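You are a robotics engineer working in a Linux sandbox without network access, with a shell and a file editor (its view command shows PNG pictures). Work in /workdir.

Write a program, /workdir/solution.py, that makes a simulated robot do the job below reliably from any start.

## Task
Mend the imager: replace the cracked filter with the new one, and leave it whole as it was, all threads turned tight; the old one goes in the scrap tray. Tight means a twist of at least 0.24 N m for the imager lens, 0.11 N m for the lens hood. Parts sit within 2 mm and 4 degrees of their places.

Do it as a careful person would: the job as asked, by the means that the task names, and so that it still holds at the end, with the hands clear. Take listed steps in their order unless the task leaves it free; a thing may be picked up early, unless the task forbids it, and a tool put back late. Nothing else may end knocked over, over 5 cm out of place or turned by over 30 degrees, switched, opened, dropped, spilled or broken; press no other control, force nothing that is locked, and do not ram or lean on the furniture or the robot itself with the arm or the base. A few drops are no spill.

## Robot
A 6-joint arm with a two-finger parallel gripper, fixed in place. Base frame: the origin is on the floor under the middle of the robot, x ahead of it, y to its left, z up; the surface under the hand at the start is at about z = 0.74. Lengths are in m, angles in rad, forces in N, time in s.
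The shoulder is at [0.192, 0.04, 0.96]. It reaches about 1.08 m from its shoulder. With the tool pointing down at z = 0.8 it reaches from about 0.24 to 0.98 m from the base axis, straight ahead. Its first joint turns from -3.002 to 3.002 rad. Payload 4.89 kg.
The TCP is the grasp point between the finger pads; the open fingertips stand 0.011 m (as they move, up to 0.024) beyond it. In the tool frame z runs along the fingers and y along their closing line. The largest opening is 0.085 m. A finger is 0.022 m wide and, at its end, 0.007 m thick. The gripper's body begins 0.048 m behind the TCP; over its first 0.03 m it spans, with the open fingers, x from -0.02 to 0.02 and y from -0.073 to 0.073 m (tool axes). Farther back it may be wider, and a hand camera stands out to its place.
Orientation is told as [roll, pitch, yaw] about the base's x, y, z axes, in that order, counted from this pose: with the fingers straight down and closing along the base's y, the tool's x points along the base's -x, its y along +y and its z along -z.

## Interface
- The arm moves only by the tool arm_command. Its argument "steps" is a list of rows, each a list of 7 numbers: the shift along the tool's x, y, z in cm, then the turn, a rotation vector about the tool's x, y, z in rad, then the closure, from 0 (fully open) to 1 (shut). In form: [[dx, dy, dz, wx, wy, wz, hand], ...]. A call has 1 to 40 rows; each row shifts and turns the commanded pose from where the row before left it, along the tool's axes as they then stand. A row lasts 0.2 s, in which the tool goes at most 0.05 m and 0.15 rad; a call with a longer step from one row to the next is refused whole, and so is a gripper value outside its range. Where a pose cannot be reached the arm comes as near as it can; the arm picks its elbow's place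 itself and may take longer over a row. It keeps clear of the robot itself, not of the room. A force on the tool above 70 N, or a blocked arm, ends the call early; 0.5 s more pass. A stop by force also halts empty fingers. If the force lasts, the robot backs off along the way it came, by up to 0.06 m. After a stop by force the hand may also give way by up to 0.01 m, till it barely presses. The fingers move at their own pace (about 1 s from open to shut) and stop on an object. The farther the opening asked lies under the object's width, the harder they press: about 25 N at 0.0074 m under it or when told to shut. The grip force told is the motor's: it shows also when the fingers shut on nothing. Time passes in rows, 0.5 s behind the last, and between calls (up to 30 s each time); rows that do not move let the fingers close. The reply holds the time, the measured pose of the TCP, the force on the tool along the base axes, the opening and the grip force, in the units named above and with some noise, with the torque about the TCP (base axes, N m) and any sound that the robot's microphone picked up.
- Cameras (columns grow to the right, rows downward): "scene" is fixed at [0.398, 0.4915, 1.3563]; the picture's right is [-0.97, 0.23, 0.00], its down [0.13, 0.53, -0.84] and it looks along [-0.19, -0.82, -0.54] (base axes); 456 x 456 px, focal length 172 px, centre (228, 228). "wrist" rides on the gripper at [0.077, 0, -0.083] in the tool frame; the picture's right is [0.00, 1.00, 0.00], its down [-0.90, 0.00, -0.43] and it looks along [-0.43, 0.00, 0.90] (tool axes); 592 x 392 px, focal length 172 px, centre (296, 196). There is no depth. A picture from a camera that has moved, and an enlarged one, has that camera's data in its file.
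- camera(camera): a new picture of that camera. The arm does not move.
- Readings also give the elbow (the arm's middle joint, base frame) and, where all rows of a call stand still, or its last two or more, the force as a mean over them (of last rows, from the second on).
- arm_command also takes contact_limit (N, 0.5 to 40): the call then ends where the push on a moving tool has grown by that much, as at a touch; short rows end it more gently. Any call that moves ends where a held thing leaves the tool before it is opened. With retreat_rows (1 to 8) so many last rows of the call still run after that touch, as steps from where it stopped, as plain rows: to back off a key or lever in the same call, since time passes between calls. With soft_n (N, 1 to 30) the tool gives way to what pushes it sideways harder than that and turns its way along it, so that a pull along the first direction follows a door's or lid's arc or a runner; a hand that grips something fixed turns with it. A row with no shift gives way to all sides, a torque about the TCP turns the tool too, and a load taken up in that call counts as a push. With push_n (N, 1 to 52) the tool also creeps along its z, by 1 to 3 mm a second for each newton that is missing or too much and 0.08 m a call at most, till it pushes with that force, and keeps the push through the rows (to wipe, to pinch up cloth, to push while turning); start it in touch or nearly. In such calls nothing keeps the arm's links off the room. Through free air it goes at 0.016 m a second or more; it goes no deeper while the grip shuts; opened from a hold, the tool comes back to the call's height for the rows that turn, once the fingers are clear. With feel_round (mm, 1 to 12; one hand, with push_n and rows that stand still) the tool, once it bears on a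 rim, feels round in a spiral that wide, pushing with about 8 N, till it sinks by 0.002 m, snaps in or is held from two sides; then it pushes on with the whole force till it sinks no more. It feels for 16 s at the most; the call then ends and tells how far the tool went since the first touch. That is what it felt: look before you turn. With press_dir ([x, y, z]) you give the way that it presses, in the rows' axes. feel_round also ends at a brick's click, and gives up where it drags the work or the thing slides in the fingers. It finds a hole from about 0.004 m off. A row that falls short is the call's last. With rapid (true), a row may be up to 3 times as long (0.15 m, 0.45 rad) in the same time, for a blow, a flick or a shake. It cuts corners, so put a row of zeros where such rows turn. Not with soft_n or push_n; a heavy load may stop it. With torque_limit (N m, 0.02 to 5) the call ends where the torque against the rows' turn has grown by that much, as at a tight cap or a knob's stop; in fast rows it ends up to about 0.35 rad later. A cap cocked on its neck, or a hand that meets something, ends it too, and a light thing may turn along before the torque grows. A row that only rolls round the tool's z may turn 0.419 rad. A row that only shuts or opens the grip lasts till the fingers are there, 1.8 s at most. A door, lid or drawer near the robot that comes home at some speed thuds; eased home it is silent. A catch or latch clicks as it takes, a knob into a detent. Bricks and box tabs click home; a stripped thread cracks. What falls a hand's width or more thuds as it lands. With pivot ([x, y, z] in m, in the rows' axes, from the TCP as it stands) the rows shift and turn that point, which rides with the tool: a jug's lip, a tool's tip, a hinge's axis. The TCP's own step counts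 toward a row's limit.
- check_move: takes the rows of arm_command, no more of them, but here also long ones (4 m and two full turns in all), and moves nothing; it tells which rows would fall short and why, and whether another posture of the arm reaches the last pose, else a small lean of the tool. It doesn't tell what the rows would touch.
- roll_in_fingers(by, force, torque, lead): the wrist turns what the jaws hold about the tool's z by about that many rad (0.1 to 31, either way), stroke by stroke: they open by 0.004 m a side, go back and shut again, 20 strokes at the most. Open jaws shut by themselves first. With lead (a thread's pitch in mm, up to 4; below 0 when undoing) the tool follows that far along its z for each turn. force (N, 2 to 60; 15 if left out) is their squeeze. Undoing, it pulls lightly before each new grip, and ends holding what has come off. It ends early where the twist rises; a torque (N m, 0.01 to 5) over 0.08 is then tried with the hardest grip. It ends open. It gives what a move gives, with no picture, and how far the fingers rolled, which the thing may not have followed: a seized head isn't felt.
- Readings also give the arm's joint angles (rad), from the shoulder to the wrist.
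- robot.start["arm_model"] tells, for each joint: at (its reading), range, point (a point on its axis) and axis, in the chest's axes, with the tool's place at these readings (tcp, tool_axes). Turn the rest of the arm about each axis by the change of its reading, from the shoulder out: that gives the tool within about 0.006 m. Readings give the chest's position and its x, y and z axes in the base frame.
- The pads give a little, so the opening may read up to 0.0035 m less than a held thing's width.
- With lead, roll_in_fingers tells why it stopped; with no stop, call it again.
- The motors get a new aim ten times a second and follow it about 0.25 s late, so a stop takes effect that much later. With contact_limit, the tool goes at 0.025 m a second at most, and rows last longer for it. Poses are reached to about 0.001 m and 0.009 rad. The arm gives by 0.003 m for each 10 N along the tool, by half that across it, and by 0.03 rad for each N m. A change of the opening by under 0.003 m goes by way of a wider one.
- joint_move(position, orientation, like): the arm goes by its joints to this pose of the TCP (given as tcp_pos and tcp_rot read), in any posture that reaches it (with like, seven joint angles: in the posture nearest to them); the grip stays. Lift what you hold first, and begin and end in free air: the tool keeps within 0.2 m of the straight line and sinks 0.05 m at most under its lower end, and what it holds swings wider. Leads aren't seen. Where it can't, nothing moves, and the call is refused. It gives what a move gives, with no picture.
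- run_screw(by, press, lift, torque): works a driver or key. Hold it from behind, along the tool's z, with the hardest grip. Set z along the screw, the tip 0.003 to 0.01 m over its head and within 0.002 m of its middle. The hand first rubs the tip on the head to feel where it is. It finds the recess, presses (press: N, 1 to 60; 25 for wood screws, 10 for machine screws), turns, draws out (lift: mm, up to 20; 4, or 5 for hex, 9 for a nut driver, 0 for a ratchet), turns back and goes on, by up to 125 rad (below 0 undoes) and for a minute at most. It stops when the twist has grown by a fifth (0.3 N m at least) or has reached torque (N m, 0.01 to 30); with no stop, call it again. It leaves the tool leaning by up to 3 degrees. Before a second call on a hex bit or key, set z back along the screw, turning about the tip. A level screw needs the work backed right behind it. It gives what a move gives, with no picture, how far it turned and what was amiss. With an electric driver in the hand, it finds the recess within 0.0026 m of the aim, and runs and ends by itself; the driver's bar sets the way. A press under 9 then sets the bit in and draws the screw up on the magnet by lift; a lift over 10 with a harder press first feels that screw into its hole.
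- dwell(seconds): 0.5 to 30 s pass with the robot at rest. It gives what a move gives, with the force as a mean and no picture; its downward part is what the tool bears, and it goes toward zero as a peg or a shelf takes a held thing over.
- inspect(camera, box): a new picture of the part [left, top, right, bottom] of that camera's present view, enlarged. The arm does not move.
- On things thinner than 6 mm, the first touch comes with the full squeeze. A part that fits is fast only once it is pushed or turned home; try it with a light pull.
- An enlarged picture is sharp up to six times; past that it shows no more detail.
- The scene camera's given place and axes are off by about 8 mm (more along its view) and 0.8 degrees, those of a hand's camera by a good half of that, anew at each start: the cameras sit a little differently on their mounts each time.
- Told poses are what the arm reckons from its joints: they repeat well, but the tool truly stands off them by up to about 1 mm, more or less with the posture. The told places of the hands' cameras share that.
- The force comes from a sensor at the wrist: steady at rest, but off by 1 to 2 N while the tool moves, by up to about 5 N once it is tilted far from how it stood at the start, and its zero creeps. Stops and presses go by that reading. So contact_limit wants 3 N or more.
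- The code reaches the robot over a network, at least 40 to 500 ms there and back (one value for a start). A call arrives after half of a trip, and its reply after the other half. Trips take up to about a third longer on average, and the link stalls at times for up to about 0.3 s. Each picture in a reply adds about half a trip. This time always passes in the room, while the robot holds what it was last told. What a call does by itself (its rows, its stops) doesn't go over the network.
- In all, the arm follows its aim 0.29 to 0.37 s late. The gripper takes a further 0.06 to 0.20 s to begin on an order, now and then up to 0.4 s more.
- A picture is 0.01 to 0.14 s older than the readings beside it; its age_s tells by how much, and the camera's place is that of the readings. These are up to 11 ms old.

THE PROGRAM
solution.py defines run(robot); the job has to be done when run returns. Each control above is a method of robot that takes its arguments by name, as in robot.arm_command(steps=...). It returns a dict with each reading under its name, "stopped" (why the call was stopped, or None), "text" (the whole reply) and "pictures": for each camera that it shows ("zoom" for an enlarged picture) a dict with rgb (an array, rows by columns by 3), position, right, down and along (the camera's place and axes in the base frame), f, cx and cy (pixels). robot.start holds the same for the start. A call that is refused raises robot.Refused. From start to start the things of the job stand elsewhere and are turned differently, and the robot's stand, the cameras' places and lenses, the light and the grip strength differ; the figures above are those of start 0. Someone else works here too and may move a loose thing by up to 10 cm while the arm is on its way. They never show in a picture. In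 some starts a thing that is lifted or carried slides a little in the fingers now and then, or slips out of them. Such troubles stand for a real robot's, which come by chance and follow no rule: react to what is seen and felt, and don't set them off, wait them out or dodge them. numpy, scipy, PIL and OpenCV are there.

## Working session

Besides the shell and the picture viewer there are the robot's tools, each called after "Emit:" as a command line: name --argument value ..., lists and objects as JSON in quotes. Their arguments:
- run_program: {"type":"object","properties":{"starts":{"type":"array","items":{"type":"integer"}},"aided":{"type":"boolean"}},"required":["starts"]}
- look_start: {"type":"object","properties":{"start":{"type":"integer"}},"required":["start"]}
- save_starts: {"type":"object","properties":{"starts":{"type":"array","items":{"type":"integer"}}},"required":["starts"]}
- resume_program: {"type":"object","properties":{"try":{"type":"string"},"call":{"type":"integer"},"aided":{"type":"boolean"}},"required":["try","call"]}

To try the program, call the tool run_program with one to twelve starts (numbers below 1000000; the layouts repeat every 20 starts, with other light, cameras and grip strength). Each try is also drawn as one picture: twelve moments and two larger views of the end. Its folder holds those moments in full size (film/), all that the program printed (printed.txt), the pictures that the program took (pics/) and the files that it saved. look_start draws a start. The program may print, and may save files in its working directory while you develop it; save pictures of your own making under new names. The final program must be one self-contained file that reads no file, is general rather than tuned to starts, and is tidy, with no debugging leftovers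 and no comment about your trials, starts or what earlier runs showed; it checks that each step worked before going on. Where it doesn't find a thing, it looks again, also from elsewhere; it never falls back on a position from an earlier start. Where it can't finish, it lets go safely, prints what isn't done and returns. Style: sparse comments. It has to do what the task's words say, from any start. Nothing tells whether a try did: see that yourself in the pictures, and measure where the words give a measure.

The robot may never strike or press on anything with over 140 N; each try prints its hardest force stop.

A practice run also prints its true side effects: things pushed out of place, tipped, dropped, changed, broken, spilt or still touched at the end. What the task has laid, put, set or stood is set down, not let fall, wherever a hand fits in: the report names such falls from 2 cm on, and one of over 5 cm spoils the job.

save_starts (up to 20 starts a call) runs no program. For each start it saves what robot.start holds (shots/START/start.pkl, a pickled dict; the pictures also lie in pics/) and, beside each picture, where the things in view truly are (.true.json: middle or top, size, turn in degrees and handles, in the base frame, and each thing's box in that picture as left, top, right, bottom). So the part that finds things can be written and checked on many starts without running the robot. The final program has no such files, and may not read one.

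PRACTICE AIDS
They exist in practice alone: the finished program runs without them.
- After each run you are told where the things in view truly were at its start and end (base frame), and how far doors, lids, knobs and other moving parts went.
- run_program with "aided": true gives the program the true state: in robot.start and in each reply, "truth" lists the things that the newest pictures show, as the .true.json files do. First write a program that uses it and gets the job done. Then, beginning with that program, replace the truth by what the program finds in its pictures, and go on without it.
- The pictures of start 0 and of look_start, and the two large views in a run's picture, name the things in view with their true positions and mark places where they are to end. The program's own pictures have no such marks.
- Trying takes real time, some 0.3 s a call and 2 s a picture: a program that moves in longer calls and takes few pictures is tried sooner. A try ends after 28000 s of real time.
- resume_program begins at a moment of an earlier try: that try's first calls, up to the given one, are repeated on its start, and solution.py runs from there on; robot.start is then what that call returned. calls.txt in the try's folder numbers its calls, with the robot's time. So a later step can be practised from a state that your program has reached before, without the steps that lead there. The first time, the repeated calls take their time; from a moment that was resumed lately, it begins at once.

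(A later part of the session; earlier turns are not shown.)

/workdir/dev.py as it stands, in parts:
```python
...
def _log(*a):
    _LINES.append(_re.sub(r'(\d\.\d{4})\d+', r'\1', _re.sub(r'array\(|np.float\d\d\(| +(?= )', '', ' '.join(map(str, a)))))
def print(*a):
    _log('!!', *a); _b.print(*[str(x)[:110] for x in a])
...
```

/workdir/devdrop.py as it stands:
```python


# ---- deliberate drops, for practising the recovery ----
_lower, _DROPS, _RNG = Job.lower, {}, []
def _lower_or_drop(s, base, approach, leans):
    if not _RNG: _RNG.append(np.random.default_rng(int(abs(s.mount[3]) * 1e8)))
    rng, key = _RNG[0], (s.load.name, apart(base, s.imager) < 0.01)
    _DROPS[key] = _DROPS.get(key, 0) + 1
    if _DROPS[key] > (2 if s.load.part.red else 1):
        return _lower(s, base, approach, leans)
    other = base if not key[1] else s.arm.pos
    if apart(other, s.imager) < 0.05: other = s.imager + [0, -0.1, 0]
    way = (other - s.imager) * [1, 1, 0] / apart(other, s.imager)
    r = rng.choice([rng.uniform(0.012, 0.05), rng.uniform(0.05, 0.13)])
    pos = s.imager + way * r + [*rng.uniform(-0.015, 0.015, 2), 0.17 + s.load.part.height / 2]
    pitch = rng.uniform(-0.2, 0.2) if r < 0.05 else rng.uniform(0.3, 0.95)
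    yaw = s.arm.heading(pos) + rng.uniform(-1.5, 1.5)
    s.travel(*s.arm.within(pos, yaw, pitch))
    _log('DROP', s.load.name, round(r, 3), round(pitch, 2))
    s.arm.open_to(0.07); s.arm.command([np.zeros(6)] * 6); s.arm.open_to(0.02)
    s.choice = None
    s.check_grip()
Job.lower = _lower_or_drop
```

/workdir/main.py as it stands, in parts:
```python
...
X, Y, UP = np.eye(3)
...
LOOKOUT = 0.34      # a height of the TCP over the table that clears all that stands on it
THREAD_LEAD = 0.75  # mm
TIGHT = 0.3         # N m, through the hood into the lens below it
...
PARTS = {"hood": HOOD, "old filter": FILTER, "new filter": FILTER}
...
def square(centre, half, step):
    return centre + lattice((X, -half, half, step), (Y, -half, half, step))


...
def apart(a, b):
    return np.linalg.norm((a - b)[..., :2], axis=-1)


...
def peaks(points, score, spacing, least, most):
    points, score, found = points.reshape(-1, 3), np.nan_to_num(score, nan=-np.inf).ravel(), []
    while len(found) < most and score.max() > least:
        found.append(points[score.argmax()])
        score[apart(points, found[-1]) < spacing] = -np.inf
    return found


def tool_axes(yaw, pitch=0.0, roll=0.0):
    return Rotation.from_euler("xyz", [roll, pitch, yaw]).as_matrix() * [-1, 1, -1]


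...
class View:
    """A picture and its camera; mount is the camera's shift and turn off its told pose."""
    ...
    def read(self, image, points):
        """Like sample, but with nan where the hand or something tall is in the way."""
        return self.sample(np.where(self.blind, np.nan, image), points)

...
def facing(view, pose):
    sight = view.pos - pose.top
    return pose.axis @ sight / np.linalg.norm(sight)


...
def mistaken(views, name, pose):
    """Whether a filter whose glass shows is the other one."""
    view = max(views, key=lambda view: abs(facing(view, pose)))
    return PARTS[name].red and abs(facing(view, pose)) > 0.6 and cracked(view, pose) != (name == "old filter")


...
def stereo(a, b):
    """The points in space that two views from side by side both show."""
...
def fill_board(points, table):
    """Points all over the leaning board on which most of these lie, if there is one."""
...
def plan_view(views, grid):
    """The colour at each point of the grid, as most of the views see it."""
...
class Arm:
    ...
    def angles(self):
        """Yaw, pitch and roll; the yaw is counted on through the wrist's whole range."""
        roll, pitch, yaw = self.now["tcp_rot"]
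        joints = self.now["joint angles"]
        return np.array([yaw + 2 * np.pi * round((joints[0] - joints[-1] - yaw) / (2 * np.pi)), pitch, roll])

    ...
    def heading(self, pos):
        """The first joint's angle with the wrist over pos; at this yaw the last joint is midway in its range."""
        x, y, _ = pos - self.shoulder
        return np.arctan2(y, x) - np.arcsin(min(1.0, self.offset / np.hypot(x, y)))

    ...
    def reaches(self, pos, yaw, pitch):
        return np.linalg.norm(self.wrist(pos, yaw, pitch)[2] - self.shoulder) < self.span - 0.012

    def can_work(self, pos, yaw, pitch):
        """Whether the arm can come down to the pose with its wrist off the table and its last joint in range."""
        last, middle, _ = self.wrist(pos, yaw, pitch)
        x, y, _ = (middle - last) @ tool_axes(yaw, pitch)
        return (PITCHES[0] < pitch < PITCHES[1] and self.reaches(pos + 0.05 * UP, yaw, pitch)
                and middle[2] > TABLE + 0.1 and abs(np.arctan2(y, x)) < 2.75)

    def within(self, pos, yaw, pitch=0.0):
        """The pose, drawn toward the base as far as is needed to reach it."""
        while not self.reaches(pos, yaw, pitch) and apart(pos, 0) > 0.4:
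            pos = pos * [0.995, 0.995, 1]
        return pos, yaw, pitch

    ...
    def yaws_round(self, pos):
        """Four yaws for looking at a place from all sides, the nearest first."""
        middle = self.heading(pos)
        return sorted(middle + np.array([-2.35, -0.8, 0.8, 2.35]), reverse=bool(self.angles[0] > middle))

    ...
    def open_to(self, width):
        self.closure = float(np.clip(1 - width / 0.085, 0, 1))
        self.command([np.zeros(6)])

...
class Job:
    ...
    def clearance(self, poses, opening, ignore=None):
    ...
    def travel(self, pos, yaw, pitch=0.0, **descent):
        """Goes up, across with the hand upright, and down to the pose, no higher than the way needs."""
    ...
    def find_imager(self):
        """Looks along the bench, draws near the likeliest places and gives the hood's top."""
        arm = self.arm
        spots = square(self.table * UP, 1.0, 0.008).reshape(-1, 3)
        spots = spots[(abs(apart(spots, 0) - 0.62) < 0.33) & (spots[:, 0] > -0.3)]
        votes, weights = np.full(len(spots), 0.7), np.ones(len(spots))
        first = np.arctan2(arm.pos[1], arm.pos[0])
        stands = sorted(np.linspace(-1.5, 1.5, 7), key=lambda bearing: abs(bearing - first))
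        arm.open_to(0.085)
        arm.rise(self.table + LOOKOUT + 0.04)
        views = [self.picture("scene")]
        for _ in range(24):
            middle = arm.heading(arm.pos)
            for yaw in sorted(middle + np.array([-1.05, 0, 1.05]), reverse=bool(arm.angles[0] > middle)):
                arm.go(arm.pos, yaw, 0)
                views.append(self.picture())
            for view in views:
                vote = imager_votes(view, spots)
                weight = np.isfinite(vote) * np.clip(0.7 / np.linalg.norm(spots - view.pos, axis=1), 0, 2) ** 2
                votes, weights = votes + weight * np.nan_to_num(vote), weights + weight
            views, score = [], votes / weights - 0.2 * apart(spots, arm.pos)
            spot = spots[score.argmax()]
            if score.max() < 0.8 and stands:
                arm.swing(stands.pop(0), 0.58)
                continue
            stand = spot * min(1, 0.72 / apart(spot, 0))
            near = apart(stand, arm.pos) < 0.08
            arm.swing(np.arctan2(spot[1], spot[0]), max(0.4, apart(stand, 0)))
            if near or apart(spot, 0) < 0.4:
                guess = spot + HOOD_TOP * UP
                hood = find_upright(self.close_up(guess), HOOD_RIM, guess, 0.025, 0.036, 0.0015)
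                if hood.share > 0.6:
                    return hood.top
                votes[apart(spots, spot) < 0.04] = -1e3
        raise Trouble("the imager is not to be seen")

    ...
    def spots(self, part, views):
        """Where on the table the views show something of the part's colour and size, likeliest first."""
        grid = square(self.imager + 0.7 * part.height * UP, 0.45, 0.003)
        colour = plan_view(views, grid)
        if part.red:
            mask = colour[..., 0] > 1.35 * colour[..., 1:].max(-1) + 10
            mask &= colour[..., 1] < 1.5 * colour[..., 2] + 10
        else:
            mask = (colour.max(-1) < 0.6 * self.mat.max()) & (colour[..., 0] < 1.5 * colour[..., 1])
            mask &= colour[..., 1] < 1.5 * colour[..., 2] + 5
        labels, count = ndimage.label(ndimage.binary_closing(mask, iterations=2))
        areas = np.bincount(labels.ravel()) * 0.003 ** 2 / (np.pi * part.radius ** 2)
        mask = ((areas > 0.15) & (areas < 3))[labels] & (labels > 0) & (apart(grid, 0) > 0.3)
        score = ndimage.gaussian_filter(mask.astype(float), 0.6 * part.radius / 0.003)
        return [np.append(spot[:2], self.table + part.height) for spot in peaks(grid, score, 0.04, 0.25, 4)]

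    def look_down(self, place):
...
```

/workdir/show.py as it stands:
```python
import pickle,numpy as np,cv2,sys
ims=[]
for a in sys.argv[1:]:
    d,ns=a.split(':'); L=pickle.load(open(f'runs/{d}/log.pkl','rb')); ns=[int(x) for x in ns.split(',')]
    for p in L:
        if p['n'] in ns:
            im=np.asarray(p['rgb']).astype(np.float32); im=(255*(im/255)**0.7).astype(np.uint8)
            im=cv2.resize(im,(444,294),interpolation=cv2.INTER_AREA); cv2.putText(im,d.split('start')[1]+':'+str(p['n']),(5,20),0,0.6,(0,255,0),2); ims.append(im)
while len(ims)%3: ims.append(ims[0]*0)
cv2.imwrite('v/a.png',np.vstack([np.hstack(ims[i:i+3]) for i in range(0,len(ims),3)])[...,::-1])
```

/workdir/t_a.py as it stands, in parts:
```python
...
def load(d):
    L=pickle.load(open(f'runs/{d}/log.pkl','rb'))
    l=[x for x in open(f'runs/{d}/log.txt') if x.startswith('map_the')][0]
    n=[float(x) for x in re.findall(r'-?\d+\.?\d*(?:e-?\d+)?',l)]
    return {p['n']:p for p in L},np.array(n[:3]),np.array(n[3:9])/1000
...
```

```bash
cd /workdir && cat > sl.py <<'E'
import sys,re
# the story of a try: drops, troubles, studies, takes, truth changes
for d in sys.argv[1:]:
    print('==',d); last=None
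    for l in open('runs/'+d+'/log.txt').read().split('\n'):
        if l.startswith(('DROP','!!','lying','take','park','spots','twist')) or 'tilt' in l and 'see_load' not in l or (l.startswith('study') and l.endswith('None')):
            l=re.sub(r'(\d\.\d{3})\d+',r'\1',l).replace('Trouble while trying to ','').strip()
            if l.startswith('twist'): l=l[:6]+l[-6:]
            if l!=last: print(l[:150])
            last=l
E
python3 sl.py 020_start205 020_start202 | head -120
```

```text
== 020_start205
[3] scene t=2.9 new filter [0.343, 0.37, 0.747] tilt 0; imager lens [0.494, 0.585, 0.832] tilt 0; lens hood [0.494, 0.585, 0.864] tilt 0;
[5] wrist t=4.9 cracked filter [0.494, 0.585, 0.861] tilt 0;
[12] wrist t=17.6 scrap tray [0.484, 0.76, 0.753] tilt 0;
spots [[0.348, 0.378, 0.754]]
take hood [-0.005 -0.004 -1. ] [ 3.409 -0.005 -0.004 ] 0.049 grip 19.5
DROP hood 0.127 0.87
!! take the hood off: the hood is not in the fingers
[74] wrist t=235.9 lens hood [0.516, 0.337, 0.758] tilt 180;
spots [[0.519, 0.342, 0.776], [0.528, 0.381, 0.776], [0.555, 0.324, 0.776]]
lying H [0.518 0.341 0.776] [0.518 0.338 0.755] [-0.042 0.012 0.999 ] 3 0.6
take hood [-0.803 0.043 0.593] [-1.986 0.941 0. ] 0.049 grip 20.9
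park [-1.202 -0.632 -0.003]
[118] zoom t=332.5 lens hood [0.38, 0.486, 0.765] tilt 90;
spots [[0.384, 0.489, 0.776]]
lying H [0.383 0.488 0.776] [0.381 0.485 0.766] [ 0.363 -0.931 -0.016] 91 0.74
take hood [-0.600 -0.118 -0.790] [-1.077 0.939 -0.005] 0.049 grip 21.0
!! take the hood off: stopped in row 1: the held thing left the tool; the commanded pose is now the measured one
[147] wrist t=401.0 lens hood [0.351, 0.677, 0.758] tilt 0;
spots [[0.357, 0.678, 0.776]]
lying H [0.356 0.677 0.776] [0.352 0.677 0.759] [-0.021 -0.038 0.999 ] 3 0.72
take hood [ 0.002 0.032 -0.999] [3.377 0.032 0. ] 0.049 grip 20.7
[183] zoom t=476.1 lens hood [0.493, 0.429, 0.79] tilt 2;
[185] zoom t=479.2 lens hood [0.494, 0.429, 0.774] tilt 0;
[188] zoom t=484.3 lens hood [0.494, 0.429, 0.758] tilt 0;
take old filter [-0.001 -0.002 -1. ] [ 3.302 -0.001 0.007 ] 0.039 grip 20.4
DROP old filter 0.034 -0.04
!! scrap the old filter: the old filter is not in the fingers
[213] wrist t=536.4 cracked filter [0.503, 0.666, 0.751] tilt 166; scrap tray [0.484, 0.778, 0.753] tilt 0;
spots [[0.504, 0.666, 0.754], [0.348, 0.378, 0.754]]
lying F [0.503 0.665 0.754] [0.503 0.665 0.754] [0.025 0.288 0.957] 17 0.93
study old filter [0.503 0.665 0.754] None
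lying F [0.494 0.584 0.868] [0.502 0.559 0.892] [0.997 0.047 0.050] 87 0.13
study old filter [0.494 0.584 0.868] None
spots [[0.507, 0.666, 0.754], [0.345, 0.372, 0.754]]
lying F [0.506 0.665 0.754] [0.503 0.665 0.754] [0.004 0.282 0.959] 16 0.93
study old filter [0.506 0.665 0.754] None
spots [[0.504, 0.666, 0.754], [0.345, 0.372, 0.754]]
lying F [0.503 0.665 0.754] [0.503 0.665 0.754] [0.016 0.291 0.956] 17 0.92
study old filter [0.503 0.665 0.754] None
spots [[0.345, 0.372, 0.754], [0.504, 0.666, 0.754]]
lying F [0.503 0.665 0.754] [0.503 0.665 0.754] [0.016 0.291 0.956] 17 0.93
study old filter [0.503 0.665 0.754] None
!! scrap the old filter: the old filter is not to be seen
spots [[0.504, 0.666, 0.754], [0.348, 0.378, 0.754]]
lying F [0.503 0.665 0.754] [0.503 0.665 0.754] [0.004 0.282 0.959] 16 0.93
study old filter [0.503 0.665 0.754] None
lying F [0.494 0.584 0.868] [0.502 0.559 0.892] [-0.997 -0.049 -0.047] 93 0.13
study old filter [0.494 0.584 0.868] None
spots [[0.507, 0.666, 0.754], [0.345, 0.372, 0.754]]
lying F [0.506 0.665 0.754] [0.503 0.665 0.754] [0.004 0.282 0.959] 16 0.93
study old filter [0.506 0.665 0.754] None
spots [[0.504, 0.666, 0.754], [0.345, 0.372, 0.754]]
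lying F [0.503 0.665 0.754] [0.503 0.665 0.754] [0.016 0.291 0.956] 17 0.93
study old filter [0.503 0.665 0.754] None
spots [[0.345, 0.372, 0.754], [0.504, 0.666, 0.754]]
lying F [0.503 0.665 0.754] [0.503 0.665 0.754] [0.004 0.282 0.959] 16 0.93
study old filter [0.503 0.665 0.754] None
!! scrap the old filter: the old filter is not to be seen
spots [[0.504, 0.666, 0.754], [0.348, 0.378, 0.754]]
lying F [0.503 0.665 0.754] [0.503 0.665 0.754] [-0.000 0.284 0.958] 17 0.93
study old filter [0.503 0.665 0.754] None
lying F [0.494 0.584 0.868] [0.507 0.609 0.879] [0.987 0.143 0.071] 86 0.12
study old filter [0.494 0.584 0.868] None
spots [[0.507, 0.666, 0.754], [0.345, 0.372, 0.754]]
lying F [0.506 0.665 0.754] [0.503 0.665 0.754] [0.004 0.282 0.959] 16 0.93
study old filter [0.506 0.665 0.754] None
spots [[0.504, 0.666, 0.754], [0.345, 0.372, 0.754]]
lying F [0.503 0.665 0.754] [0.503 0.665 0.754] [0.004 0.282 0.959] 16 0.93
study old filter [0.503 0.665 0.754] None
spots [[0.345, 0.372, 0.754], [0.504, 0.666, 0.754]]
lying F [0.503 0.665 0.754] [0.503 0.665 0.754] [0.025 0.288 0.957] 17 0.93
study old filter [0.503 0.665 0.754] None
!! scrap the old filter: the old filter is not to be seen
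spots [[0.504, 0.666, 0.754], [0.348, 0.378, 0.754]]
lying F [0.503 0.665 0.754] [0.503 0.665 0.754] [-0.004 0.288 0.957] 17 0.93
study old filter [0.503 0.665 0.754] None
lying F [0.494 0.584 0.868] [0.502 0.559 0.892] [0.997 0.068 0.029] 88 0.13
study old filter [0.494 0.584 0.868] None
spots [[0.507, 0.666, 0.754], [0.345, 0.372, 0.754]]
lying F [0.506 0.665 0.754] [0.503 0.665 0.754] [-0.004 0.288 0.957] 17 0.93
study old filter [0.506 0.665 0.754] None
spots [[0.504, 0.666, 0.754], [0.345, 0.372, 0.754]]
lying F [0.503 0.665 0.754] [0.503 0.665 0.754] [0.022 0.282 0.959 ] 16 0.93
study old filter [0.503 0.665 0.754] None
spots [[0.345, 0.372, 0.754], [0.504, 0.666, 0.754]]
lying F [0.503 0.665 0.754] [0.503 0.665 0.754] [0.026 0.274 0.961] 16 0.93
study old filter [0.503 0.665 0.754] None
!! scrap the old filter: the old filter is not to be seen
!! Not done: scrap the old filter; seat the new filter; screw the hood on
== 020_start202
[2] scene t=1.0 new filter [0.49, 0.501, 0.747] tilt 0; imager lens [0.394, 0.635, 0.832] tilt 0; lens hood [0.394, 0.635, 0.864] tilt 0; cracked filt
[18] wrist t=21.3 scrap tray [0.384, 0.81, 0.753] tilt 0;
spots [[0.49, 0.503, 0.754]]
take hood [-0.002 -0.009 -1. ] [ 3.464 -0.005 0. ] 0.049 grip 22.4
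DROP hood 0.043 -0.04
!! take the hood off: the hood is not in the fingers
[80] wrist t=202.6 lens hood [-0.008, 0.274, 0.025] tilt 90;
spots [[0.187, 0.338, 0.776], [0.19, 0.38, 0.776], [0.67, 0.293, 0.776], [0.187, 0.296, 0.776]]
!! take the hood off: the arm fell short of its aim
!! Not done: take the hood off; scrap the old filter; seat the new filter; screw the hood on
```

```bash
cd /workdir && python3 sl.py 020_start200 | head -32;  python3 sl.py 020_start201 | head -30; tail -12 runs/020_start202/log.txt | cut -c1-200; tail -8 runs/020_start202/calls.txt
```

```text
== 020_start200
[2] scene t=1.1 new filter [0.237, -0.527, 0.747] tilt 0; imager lens [0.485, -0.544, 0.832] tilt 0; lens hood [0.485, -0.544, 0.864] tilt 0; cracked 
[11] wrist t=15.1 scrap tray [0.66, -0.534, 0.753] tilt 0;
spots [[0.236, -0.526, 0.754]]
take hood [-0.003 -0.007 -1. ] [ 1.594 -0.004 0.002] 0.049 grip 32.5
DROP hood 0.125 0.56
!! take the hood off: the hood is not in the fingers
[73] wrist t=209.6 lens hood [0.324, -0.634, 0.758] tilt 180;
spots [[0.332, -0.634, 0.776], [0.869, -0.859, 0.776], [0.293, -0.643, 0.776]]
lying H [ 0.332 -0.633 0.776 ] [ 0.324 -0.633 0.757] [0. 0. 1.] 0 0.74
take hood [-0.799 0. 0.600] [-3.011 0.932 0.005] 0.049 grip 33.9
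park [-3.016 -0.639 0.002]
[116] zoom t=297.2 lens hood [0.462, -0.695, 0.765] tilt 90;
spots [[0.467, -0.7, 0.776], [0.485, -0.592, 0.776]]
lying H [ 0.467 -0.699 0.776 ] [ 0.462 -0.695 0.764] [-0.991 -0.130 -0.000] 90 0.79
take hood [-0.597 -0.122 -0.792] [-2.885 0.925 0.002] 0.049 grip 33.5
park [-1.757 -0.642 0. ]
[148] zoom t=367.5 lens hood [0.34, -0.527, 0.758] tilt 0;
take hood [-0.002 -0.002 -1. ] [-1.761 -0.002 0. ] 0.049 grip 34.0
[153] zoom t=377.1 lens hood [0.336, -0.448, 0.792] tilt 0;
[155] zoom t=379.7 lens hood [0.337, -0.447, 0.773] tilt 0;
[158] zoom t=384.0 lens hood [0.337, -0.448, 0.758] tilt 0;
take old filter [ 0.002 -0.009 -1. ] [-1.707 0. 0.002] 0.039 grip 34.0
DROP old filter 0.114 0.59
!! scrap the old filter: the old filter is not in the fingers
[182] wrist t=427.7 cracked filter [-0.086, 1.58, 0.02] tilt 90;
spots [[0.236, -0.526, 0.754]]
lying F [ 0.485 -0.543 0.868 ] [ 0.459 -0.557 0.89 ] [-0.196 -0.977 0.073] 86 0.18
study old filter [ 0.485 -0.543 0.868 ] None
spots [[0.236, -0.526, 0.754]]
spots [[0.239, -0.526, 0.754]]
spots [[0.236, -0.529, 0.754]]
== 020_start201
[3] scene t=2.3 new filter [0.351, 0.449, 0.747] tilt 0; imager lens [0.444, 0.635, 0.832] tilt 0; lens hood [0.444, 0.635, 0.864] tilt 0; cracked fil
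[12] wrist t=13.0 scrap tray [0.434, 0.81, 0.753] tilt 0;
spots [[0.35, 0.458, 0.755]]
take hood [-0.002 0. -1. ] [ 3.530 -0.002 0. ] 0.049 grip 29.5
DROP hood 0.059 0.45
!! take the hood off: the hood is not in the fingers
[74] wrist t=209.9 lens hood [0.617, 0.47, 0.758] tilt 0;
spots [[0.614, 0.479, 0.777], [0.23, 0.374, 0.777], [0.221, 0.335, 0.777], [0.239, 0.413, 0.777]]
lying H [0.614 0.479 0.776] [0.616 0.470 0.758] [0. 0. 1.] 0 0.79
take hood [-0.002 0.002 -1. ] [ 2.915 -0.003 -0.007] 0.049 grip 29.7
[106] zoom t=265.0 lens hood [0.503, 0.478, 0.791] tilt 0;
[108] zoom t=267.2 lens hood [0.505, 0.479, 0.774] tilt 0;
[111] zoom t=270.8 lens hood [0.504, 0.479, 0.758] tilt 0;
take old filter [ 0. 0.009 -1. ] [3.244 0. 0.001 ] 0.039 grip 29.5
DROP old filter 0.077 0.59
!! scrap the old filter: the old filter is not in the fingers
[135] wrist t=314.3 cracked filter [0.09, 0.764, 0.007] tilt 0;
spots [[0.353, 0.458, 0.755]]
lying F [0.443 0.635 0.868] [0.435 0.622 0.894 ] [0.992 0.113 0.045] 87 0.13
study old filter [0.443 0.635 0.868] None
spots [[0.35, 0.449, 0.755]]
!! scrap the old filter: the old filter is not to be seen
spots [[0.353, 0.458, 0.755]]
lying F [0.443 0.635 0.868] [0.436 0.620 0.894] [0.992 0.103 0.058] 87 0.13
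study old filter [0.443 0.635 0.868] None
spots [[0.35, 0.449, 0.755]]
!! scrap the old filter: the old filter is not to be seen
spots [[0.353, 0.458, 0.755]]
lying F [0.443 0.635 0.868] [0.435 0.622 0.894 ] [-0.993 -0.094 -0.065] 94 0.13
 [103] out of reach, approached as far as the arm can: row 1 (row 1: the arm would meet the robot's body; short by 0.008 m and 0.0 rad)
 [104] out of reach, approached as far as the arm can: row 1 (row 1: the arm would meet the robot's body; short by 0.03 m and 0.0 rad)
!! Trouble while trying to take the hood off: the arm fell short of its aim
 [107] out of reach, approached as far as the arm can: row 1 (row 1: the arm would meet the robot's body; short by 0.008 m and 0.0 rad)
 [108] out of reach, approached as far as the arm can: row 1 (row 1: the arm would meet the robot's body; short by 0.03 m and 0.0 rad)
!! Trouble while trying to take the hood off: the arm fell short of its aim
 [111] out of reach, approached as far as the arm can: row 1 (row 1: the arm would meet the robot's body; short by 0.008 m and 0.0 rad)
 [112] out of reach, approached as far as the arm can: row 1 (row 1: the arm would meet the robot's body; short by 0.03 m and 0.0 rad)
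!! Trouble while trying to take the hood off: the arm fell short of its aim
 [115] out of reach, approached as far as the arm can: row 1 (row 1: the arm would meet the robot's body; short by 0.008 m and 0.0 rad)
!! Not done: take the hood off; scrap the old filter; seat the new filter; screw the hood on
 [116] out of reach, approached as far as the arm can: row 1 (row 1: the arm would meet the robot's body; short by 0.03 m and 0.0 rad)
109 246.4 s arm_command
110 247.4 s arm_command
111 248.4 s arm_command
112 249.5 s arm_command
113 250.9 s arm_command
114 251.9 s arm_command
115 253.0 s arm_command
116 254.0 s arm_command
```

```bash
cd /workdir && grep -n "spots\|\[9[0-9]\]\|\[8[0-9]\]\|\[10[0-3]\]" runs/020_start202/log.txt | cut -c1-170 | tail -22; grep -n "zoom" runs/020_start205/log.txt | sed -n 36,50p | cut -c1-60 | tr '\n' ' '; python3 - <<'E'
import pickle
for d in ('020_start202','020_start205'):
    L=pickle.load(open(f'runs/{d}/log.pkl','rb')); print([(p['n'],p['kind'][0],p['tcp']) for p in L if (70<p['n']<100 if '202' in d else 220<p['n']<240)])
E
```

```text
40:spots [[0.49, 0.503, 0.754]]
53: [80] wrist t=202.6 lens hood [-0.008, 0.274, 0.025] tilt 90;
54: [82] wrist t=206.0
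55: [84] wrist t=209.7
56: [86] wrist t=213.1
58: [88] wrist t=214.4
59: [90] wrist t=217.8
60: [92] wrist t=221.5
61: [94] wrist t=224.9
62:spots [[0.187, 0.338, 0.776], [0.19, 0.38, 0.776], [0.67, 0.293, 0.776], [0.187, 0.296, 0.776]]
63: [96] out of reach, approached as far as the arm can: row 10 (row 10: the arm would meet the robot's body; short by 0.006 m and 0.0 rad)
64: [97] out of reach, approached as far as the arm can: row 1 (row 1: the arm would meet the robot's body; short by 0.005 m and 0.0 rad)
65: [99] zoom t=232.7
66: [100] out of reach, approached as far as the arm can: row 10 (row 10: the arm would meet the robot's body; short by 0.002 m and 0.07 rad)
68: [103] out of reach, approached as far as the arm can: row 1 (row 1: the arm would meet the robot's body; short by 0.008 m and 0.0 rad)
157: [256] zoom t=623.8 158: [258] zoom t=628.2 159: [260] zoom t=632.5 168: [273] zoom t=659.6 169: [275] zoom t=663.8 170: [277] zoom t=668.5 171: [279] zoom t=672.7 180: [292] zoom t=699.0 181: [294] zoom t=703.2 182: [296] zoom t=707.7 183: [298] zoom t=711.9 196: [317] zoom t=748.5 197: [319] zoom t=752.7 198: [321] zoom t=757.1 199: [323] zoom t=761.4 [(80, 'w', [0.3945, 0.6357, 1.0802]), (82, 'w', [0.3947, 0.6355, 1.0798]), (84, 'w', [0.3948, 0.6362, 1.0801]), (86, 'w', [0.3938, 0.6352, 1.0801]), (88, 'w', [0.3939, 0.6352, 1.0801]), (90, 'w', [0.394, 0.6351, 1.0801]), (92, 'w', [0.394, 0.6351, 1.0797]), (94, 'w', [0.394, 0.6351, 1.0796]), (99, 'z', [0.227, 0.3404, 0.9297])]
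[(222, 'w', [0.4951, 0.5849, 1.0803]), (226, 'z', [0.5439, 0.6668, 0.9301]), (228, 'z', [0.5058, 0.6261, 0.9303]), (230, 'z', [0.4635, 0.6651, 0.9298]), (232, 'z', [0.5025, 0.7058, 0.9301]), (235, 'z', [0.4964, 0.6248, 0.9305]), (237, 'z', [0.4548, 0.5871, 0.9306]), (239, 'z', [0.4937, 0.5451, 0.9307])]
```

```bash
cd /workdir && python3 show.py 020_start205:226,228,230,232 020_start202:88,90,92,94,99
```

```text
(no output)
```

View /workdir/v/a.png

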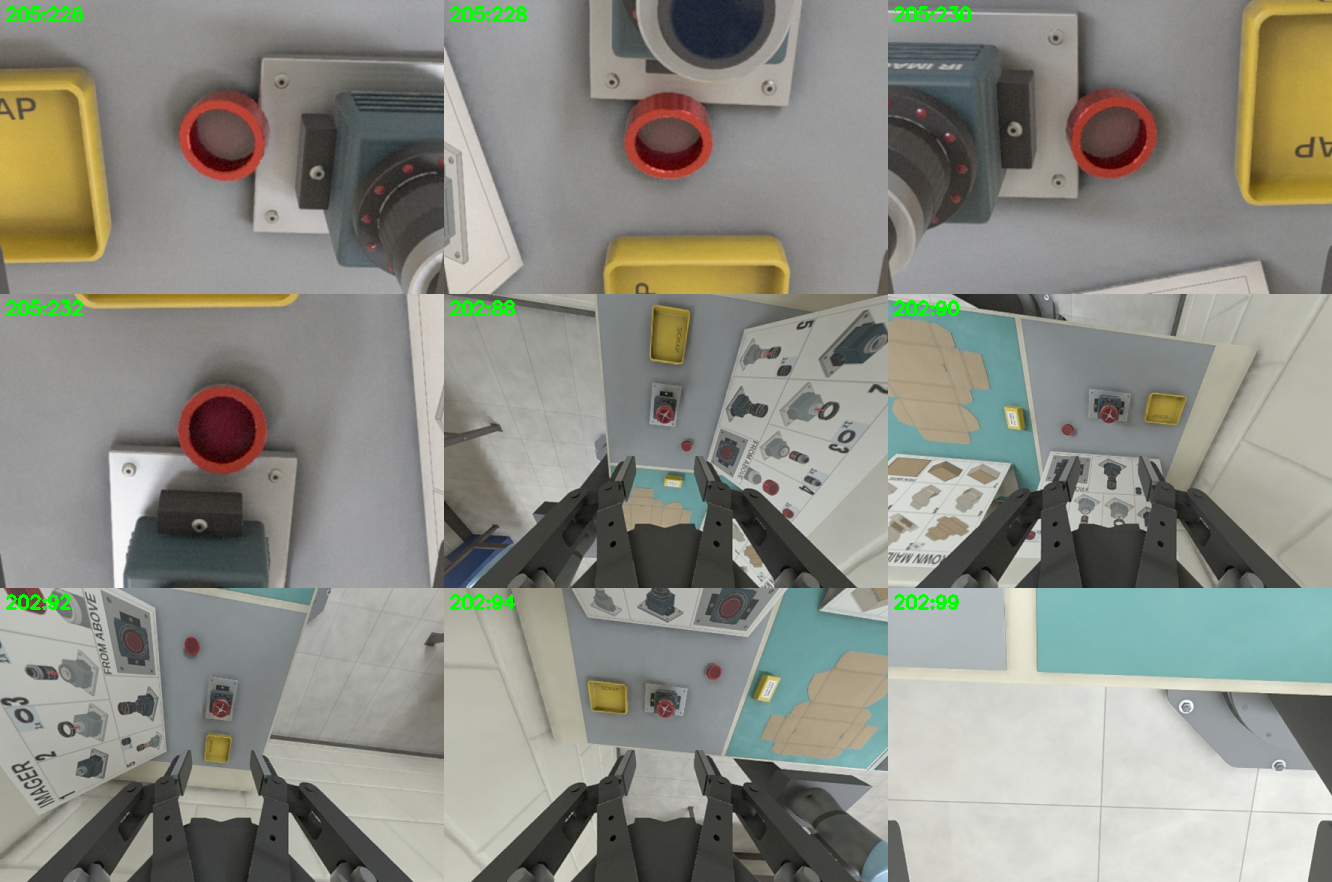

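```bash
cd /workdir && cat > devprobe.py <<'E'


def run(robot):
    import re
    arm = Arm(robot)
    first = True
    for bearing in (-1.3, -0.9, -0.5, 0, 0.5, 0.9, 1.3):
        line = f"{bearing:5}: "
        for z in (0.77, 0.93, 1.08):
            for turn in (0, 1.57, -1.57, 2.6):
                way = np.array([np.cos(bearing), np.sin(bearing), 0])
                pos = 0.6 * way + z * UP
                yaw = arm.heading(0.4 * way) + turn
                a, b = arm.axes, tool_axes(yaw)
                d = yaw - arm.angles[0]
                mid = tool_axes(arm.angles[0] + d / 2)
                p1 = 0.62 * np.array([np.cos((bearing - 0.9) / 2), np.sin((bearing - 0.9) / 2), 0]) + 1.05 * UP
                rows = [[*(100 * (p1 - arm.pos) @ a), 0, 0, -d / 2, 0], [*(100 * (pos - p1) @ mid), 0, 0, -d / 2, 0]] + [[*(-way @ b), 0, 0, 0, 0]] * 38
                text = robot.check_move(steps=[[float(x) for x in r] for r in rows])["text"]
                if first: print(text[:600]); first = False
                m = re.search(r"rows? (\d+)", text)
                line += f"{60 - (int(m.group(1)) - 2) if m else 0:3d}"
            line += " |"
        print(line)
E
cat main.py devprobe.py > solution.py
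```

```text
(no output)
```

Emit:
run_program --starts '[0]' --aided true

```text
start 0: the program ran to its end; ended at 8 s after 84 calls; force stops 0; side effects: none; picture: runs/021_start0/film.png
truly, at the start (base frame, m): new filter middle [0.237, -0.527, 0.747], turned 93.0 degrees; lamp ring middle [0.485, -0.544, 0.803], turned 180.0 degrees; imager lens middle [0.485, -0.544, 0.832], turned 180.0 degrees; lens hood middle [0.485, -0.544, 0.864], turned 180.0 degrees; scrap tray inside top [0.66, -0.534, 0.744], turned 0.0 degrees; brown mailer left inner wall middle [0.093, -0.488, 0.741], turned to 0.0 degrees (shut 90.0, open 0.0); loan battery middle [0.183, -0.614, 0.753], turned -92.0 degrees; brown mailer left wall top middle [0.065, -0.488, 0.741], turned to -0.0 degrees (shut 90.0, open 0.0); brown mailer left outer wall middle [0.037, -0.488, 0.741], turned to -0.0 degrees (shut 90.0, open 0.0)
truly, at the end (base frame, m): new filter middle [0.237, -0.527, 0.747], turned 93.0 degrees; lamp ring middle [0.485, -0.544, 0.803], turned 180.0 degrees; imager lens middle [0.485, -0.544, 0.832], turned 180.0 degrees; lens hood middle [0.485, -0.544, 0.864], turned 180.0 degrees; scrap tray inside top [0.66, -0.534, 0.744], turned 0.0 degrees; brown mailer left inner wall middle [0.093, -0.488, 0.741], turned to 0.0 degrees (shut 90.0, open 0.0); loan battery middle [0.183, -0.614, 0.753], turned -92.0 degrees; brown mailer left wall top middle [0.065, -0.488, 0.741], turned to -0.0 degrees (shut 90.0, open 0.0); brown mailer left outer wall middle [0.037, -0.488, 0.741], turned to -0.0 degrees (shut 90.0, open 0.0)
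truly, parts that move: brown mailer left inner wall turns from 90 (shut) to 0 (open) degrees: 0 at the start, 0 to 0 on the way, 0 at the end; brown mailer left wall top turns from 90 (shut) to 0 (open) degrees: -0 at the start, -0 to -0 on the way, -0 at the end; brown mailer left outer wall turns from 90 (shut) to 0 (open) degrees: -0 at the start, -0 to -0 on the way, -0 at the end
would fall short: row 26, 27, 28, 29, 30, 31, 32, 33, 34, 35, 36, 37, 38, 39, 40 (row 26: the arm would meet the robot's body; short by 0.008 m and 0.0 rad; no clear posture reaches the last pose from here)
 -1.3:  36 36 36 36 | 32 32 32 32 | 32 32 32 32 |
 -0.9:  30 30 30 31 | 22 23 23 22 |  0  0  0 22 |
 -0.5:  32 32 32 32 | 24 25 25 23 |  0  0  0 23 |
    0:  32 33 32 32 | 25 26 26 23 |  0  0  0 22 |
  0.5:  32 32 32 32 | 25 25 25 22 |  0  0  0  0 |
  0.9:  30 30 30 30 | 35 35 35 35 | 40 40 40 40 |
  1.3:  27 27 28 28 | 35 35 35 35 | 40 40 40 40 |
```

```bash
cd /workdir && cat > edit4.py <<'E'
s=open('main.py').read()
def rep(a,b,count=1):
    global s
    assert s.count(a)==count,(s.count(a),a)
    s=s.replace(a,b)
rep('''THREAD_LEAD''','''NEAREST = 0.43      # to the base's axis that the raised hand comes without meeting the robot's body
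THREAD_LEAD''',2) if False else None
rep('''THREAD_LEAD = 0.75''','''NEAREST = 0.43      # to the base's axis that the raised hand comes without meeting the robot's body
THREAD_LEAD = 0.75''')
rep('''        """The pose, drawn toward the base as far as is needed to reach it."""
        while not self.reaches(pos, yaw, pitch) and apart(pos, 0) > 0.4:
            pos = pos * [0.995, 0.995, 1]
''','''        """The pose, moved toward the base or away from it as far as is needed to reach it."""
        while not self.reaches(pos, yaw, pitch) and apart(pos, 0) > NEAREST:
            pos = pos * [0.995, 0.995, 1]
        pos = np.append(pos[:2] * max(1, NEAREST / apart(pos, 0)), pos[2])
''')
rep('max(0.4, apart(stand, 0))','max(NEAREST, apart(stand, 0))')
rep('if near or apart(spot, 0) < 0.4:','if near or apart(spot, 0) < NEAREST:')
rep('''    view = max(views, key=lambda view: abs(facing(view, pose)))
    return PARTS[name].red and abs(facing(view, pose)) > 0.6 and cracked''','''    view = max(views, key=lambda view: facing(view, pose))
    return PARTS[name].red and facing(view, pose) > 0.6 and cracked''')
rep('"""Whether a filter whose glass shows is the other one."""','"""Whether a filter whose top shows is the other one."""')
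open('main.py','w').write(s)
E
python3 edit4.py; cat > t_f.py <<'E'
from t_a import *
ims=[]
for d in ('020_start200','020_start202','020_start205','019_start106','019_start111','019_start113'):
    P,im,m=load(d)
    W=[n for n in P if P[n]['kind']=='wrist']; Z=[n for n in P if P[n]['kind']=='zoom']
    cal=[n for n in Z if n+2 in Z][0]
    S=[n for n in W if n<cal][-8:]
    V=[View(P[n],m) for n in S]
    cloud=np.concatenate([stereo(a,b) for a,b in zip(V[::2],V[1::2])])
    cloud = cloud[(cloud[:, 2] > im[2] + 0.03) & (apart(cloud, im) > 0.06)]
    cloud = cloud[cKDTree(cloud).query_ball_point(cloud, 0.02, return_length=True) >= 5]
    B=fill_board(cloud,im[2])
    g=square(im,0.66,0.003); a=np.nan_to_num(plan_view(V[::2],g)).astype(np.uint8).copy()
    for pts,c in ((B,(0,0,255)),(cloud,(255,0,0))):
        for p in pts:
            i,j=((p-im)[:2]+0.66)/0.003
            cv2.circle(a,(int(j),int(i)),1,c if c[2] else (255,int(np.clip((p[2]-im[2])*900,0,255)),0),-1)
    cv2.circle(a,(220,220),150,(0,255,0),1)
    ims.append(a)
cv2.imwrite('v/a.png',np.vstack([np.hstack(ims[:3]),np.hstack(ims[3:])])[...,::-1])
E
python3 t_f.py
```

```text
(no output)
```

View /workdir/v/a.png

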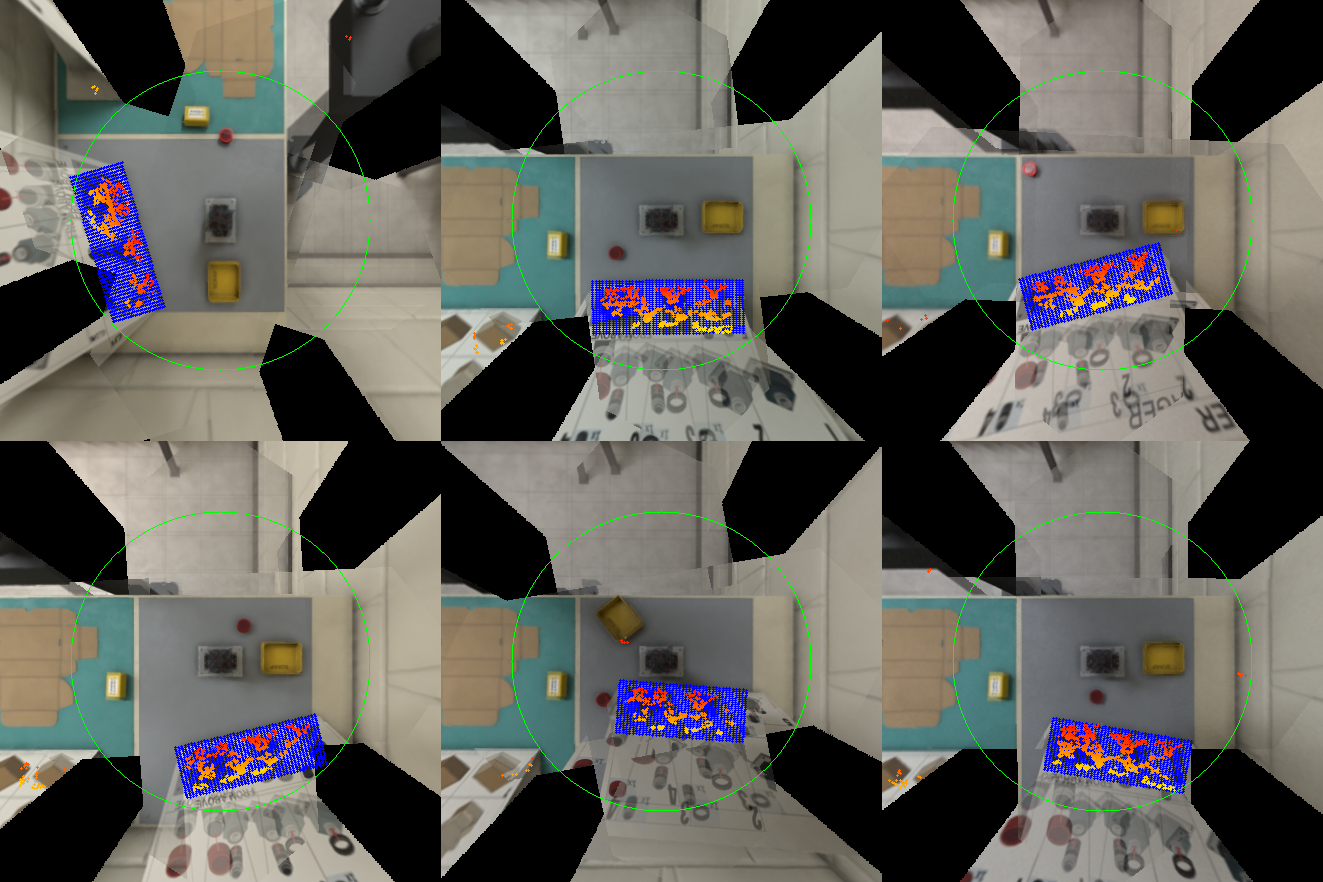

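```bash
cd /workdir && cat > edit5.py <<'E'
s=open('main.py').read()
def rep(a,b,count=1):
    global s
    assert s.count(a)==count,(s.count(a),a)
    s=s.replace(a,b)
rep('''        arm.open_to(0.085)
        for yaw in arm.yaws_round(place):
            stands = (arm.within(np.append(place[:2], self.table + height) + 0.04 * tool_axes(yaw)[:, 0], yaw)
                      for height in np.arange(0.19, LOOKOUT, 0.025))
''','''        heights = self.table + np.linspace(0.19 if apart(place, self.imager) < MAPPED else LOOKOUT, LOOKOUT, 7)
        arm.open_to(0.085)
        for yaw in arm.yaws_round(place):
            stands = (arm.within(np.append(place[:2], z) + 0.04 * tool_axes(yaw)[:, 0], yaw) for z in heights)
''')
rep('''THREAD_LEAD = 0.75''','''MAPPED = 0.33       # round the imager, as far as tall things are surely known
THREAD_LEAD = 0.75''')
rep('''        grid = square(self.imager + 0.7 * part.height * UP, 0.45, 0.003)
''','''        grid = square(self.imager + 0.7 * part.height * UP, 0.6, 0.003)
''')
rep('''(labels > 0) & (apart(grid, 0) > 0.3)
        score = ndimage.gaussian_filter(mask.astype(float), 0.6 * part.radius / 0.003)
        return [np.append(spot[:2], self.table + part.height) for spot in peaks(grid, score, 0.04, 0.25, 4)]
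''','''(labels > 0) & (abs(apart(grid, 0) - 0.66) < 0.36)
        score = ndimage.gaussian_filter(mask.astype(float), 0.6 * part.radius / 0.003)
        score = np.where(score > 0.25, score + 1 - apart(grid, self.imager), 0)
        return [np.append(spot[:2], self.table + part.height) for spot in peaks(grid, score, 0.04, 0, 4)]
''')
open('main.py','w').write(s)
d=open('devdrop.py').read()
d=d.replace('''    pitch = rng.uniform(-0.2, 0.2) if r < 0.05 else rng.uniform(0.3, 0.95)
    yaw = s.arm.heading(pos) + rng.uniform(-1.5, 1.5)
    s.travel(*s.arm.within(pos, yaw, pitch))
''','''    pitch = rng.uniform(-0.1, 0.1)
    yaw = s.arm.heading(pos) + rng.uniform(-1.5, 1.5)
    if r > 0.05:
        low = pos * [1, 1, 0] + (s.table + rng.uniform(0.05, 0.09)) * UP
        for k in range(30):
            p, y = rng.uniform(0.5, 0.95), s.arm.heading(pos) + rng.uniform(-2.5, 2.5)
            if s.arm.can_work(low, y, p) and s.clearance([(low, y, p)], 0.07) > 0.008:
                pos, yaw, pitch = low, y, p
                break
    s.travel(*s.arm.within(pos, yaw, pitch))
''')
d+='''_locate = Job.locate
def _locate_or_quit(s, name):
    try:
        return _locate(s, name)
    except Trouble as t:
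        if 'not to be seen' in str(t): raise _Quit
        raise
class _Quit(Exception): pass
Job.locate = _locate_or_quit
_run1 = _run
def _run(robot):
    try: _run1(robot)
    except _Quit: _b.print('LOST')
def print(*a):
    _log('!!', *a)
    if a[0].startswith('Not'): _b.print(*a)
'''
open('devdrop.py','w').write(d)
E
python3 edit5.py; cat main.py dev.py devdrop.py > solution.py; python3 -c "import solution"; rm -rf runs/00* runs/01[0-5]_*
```

```text
(no output)
```

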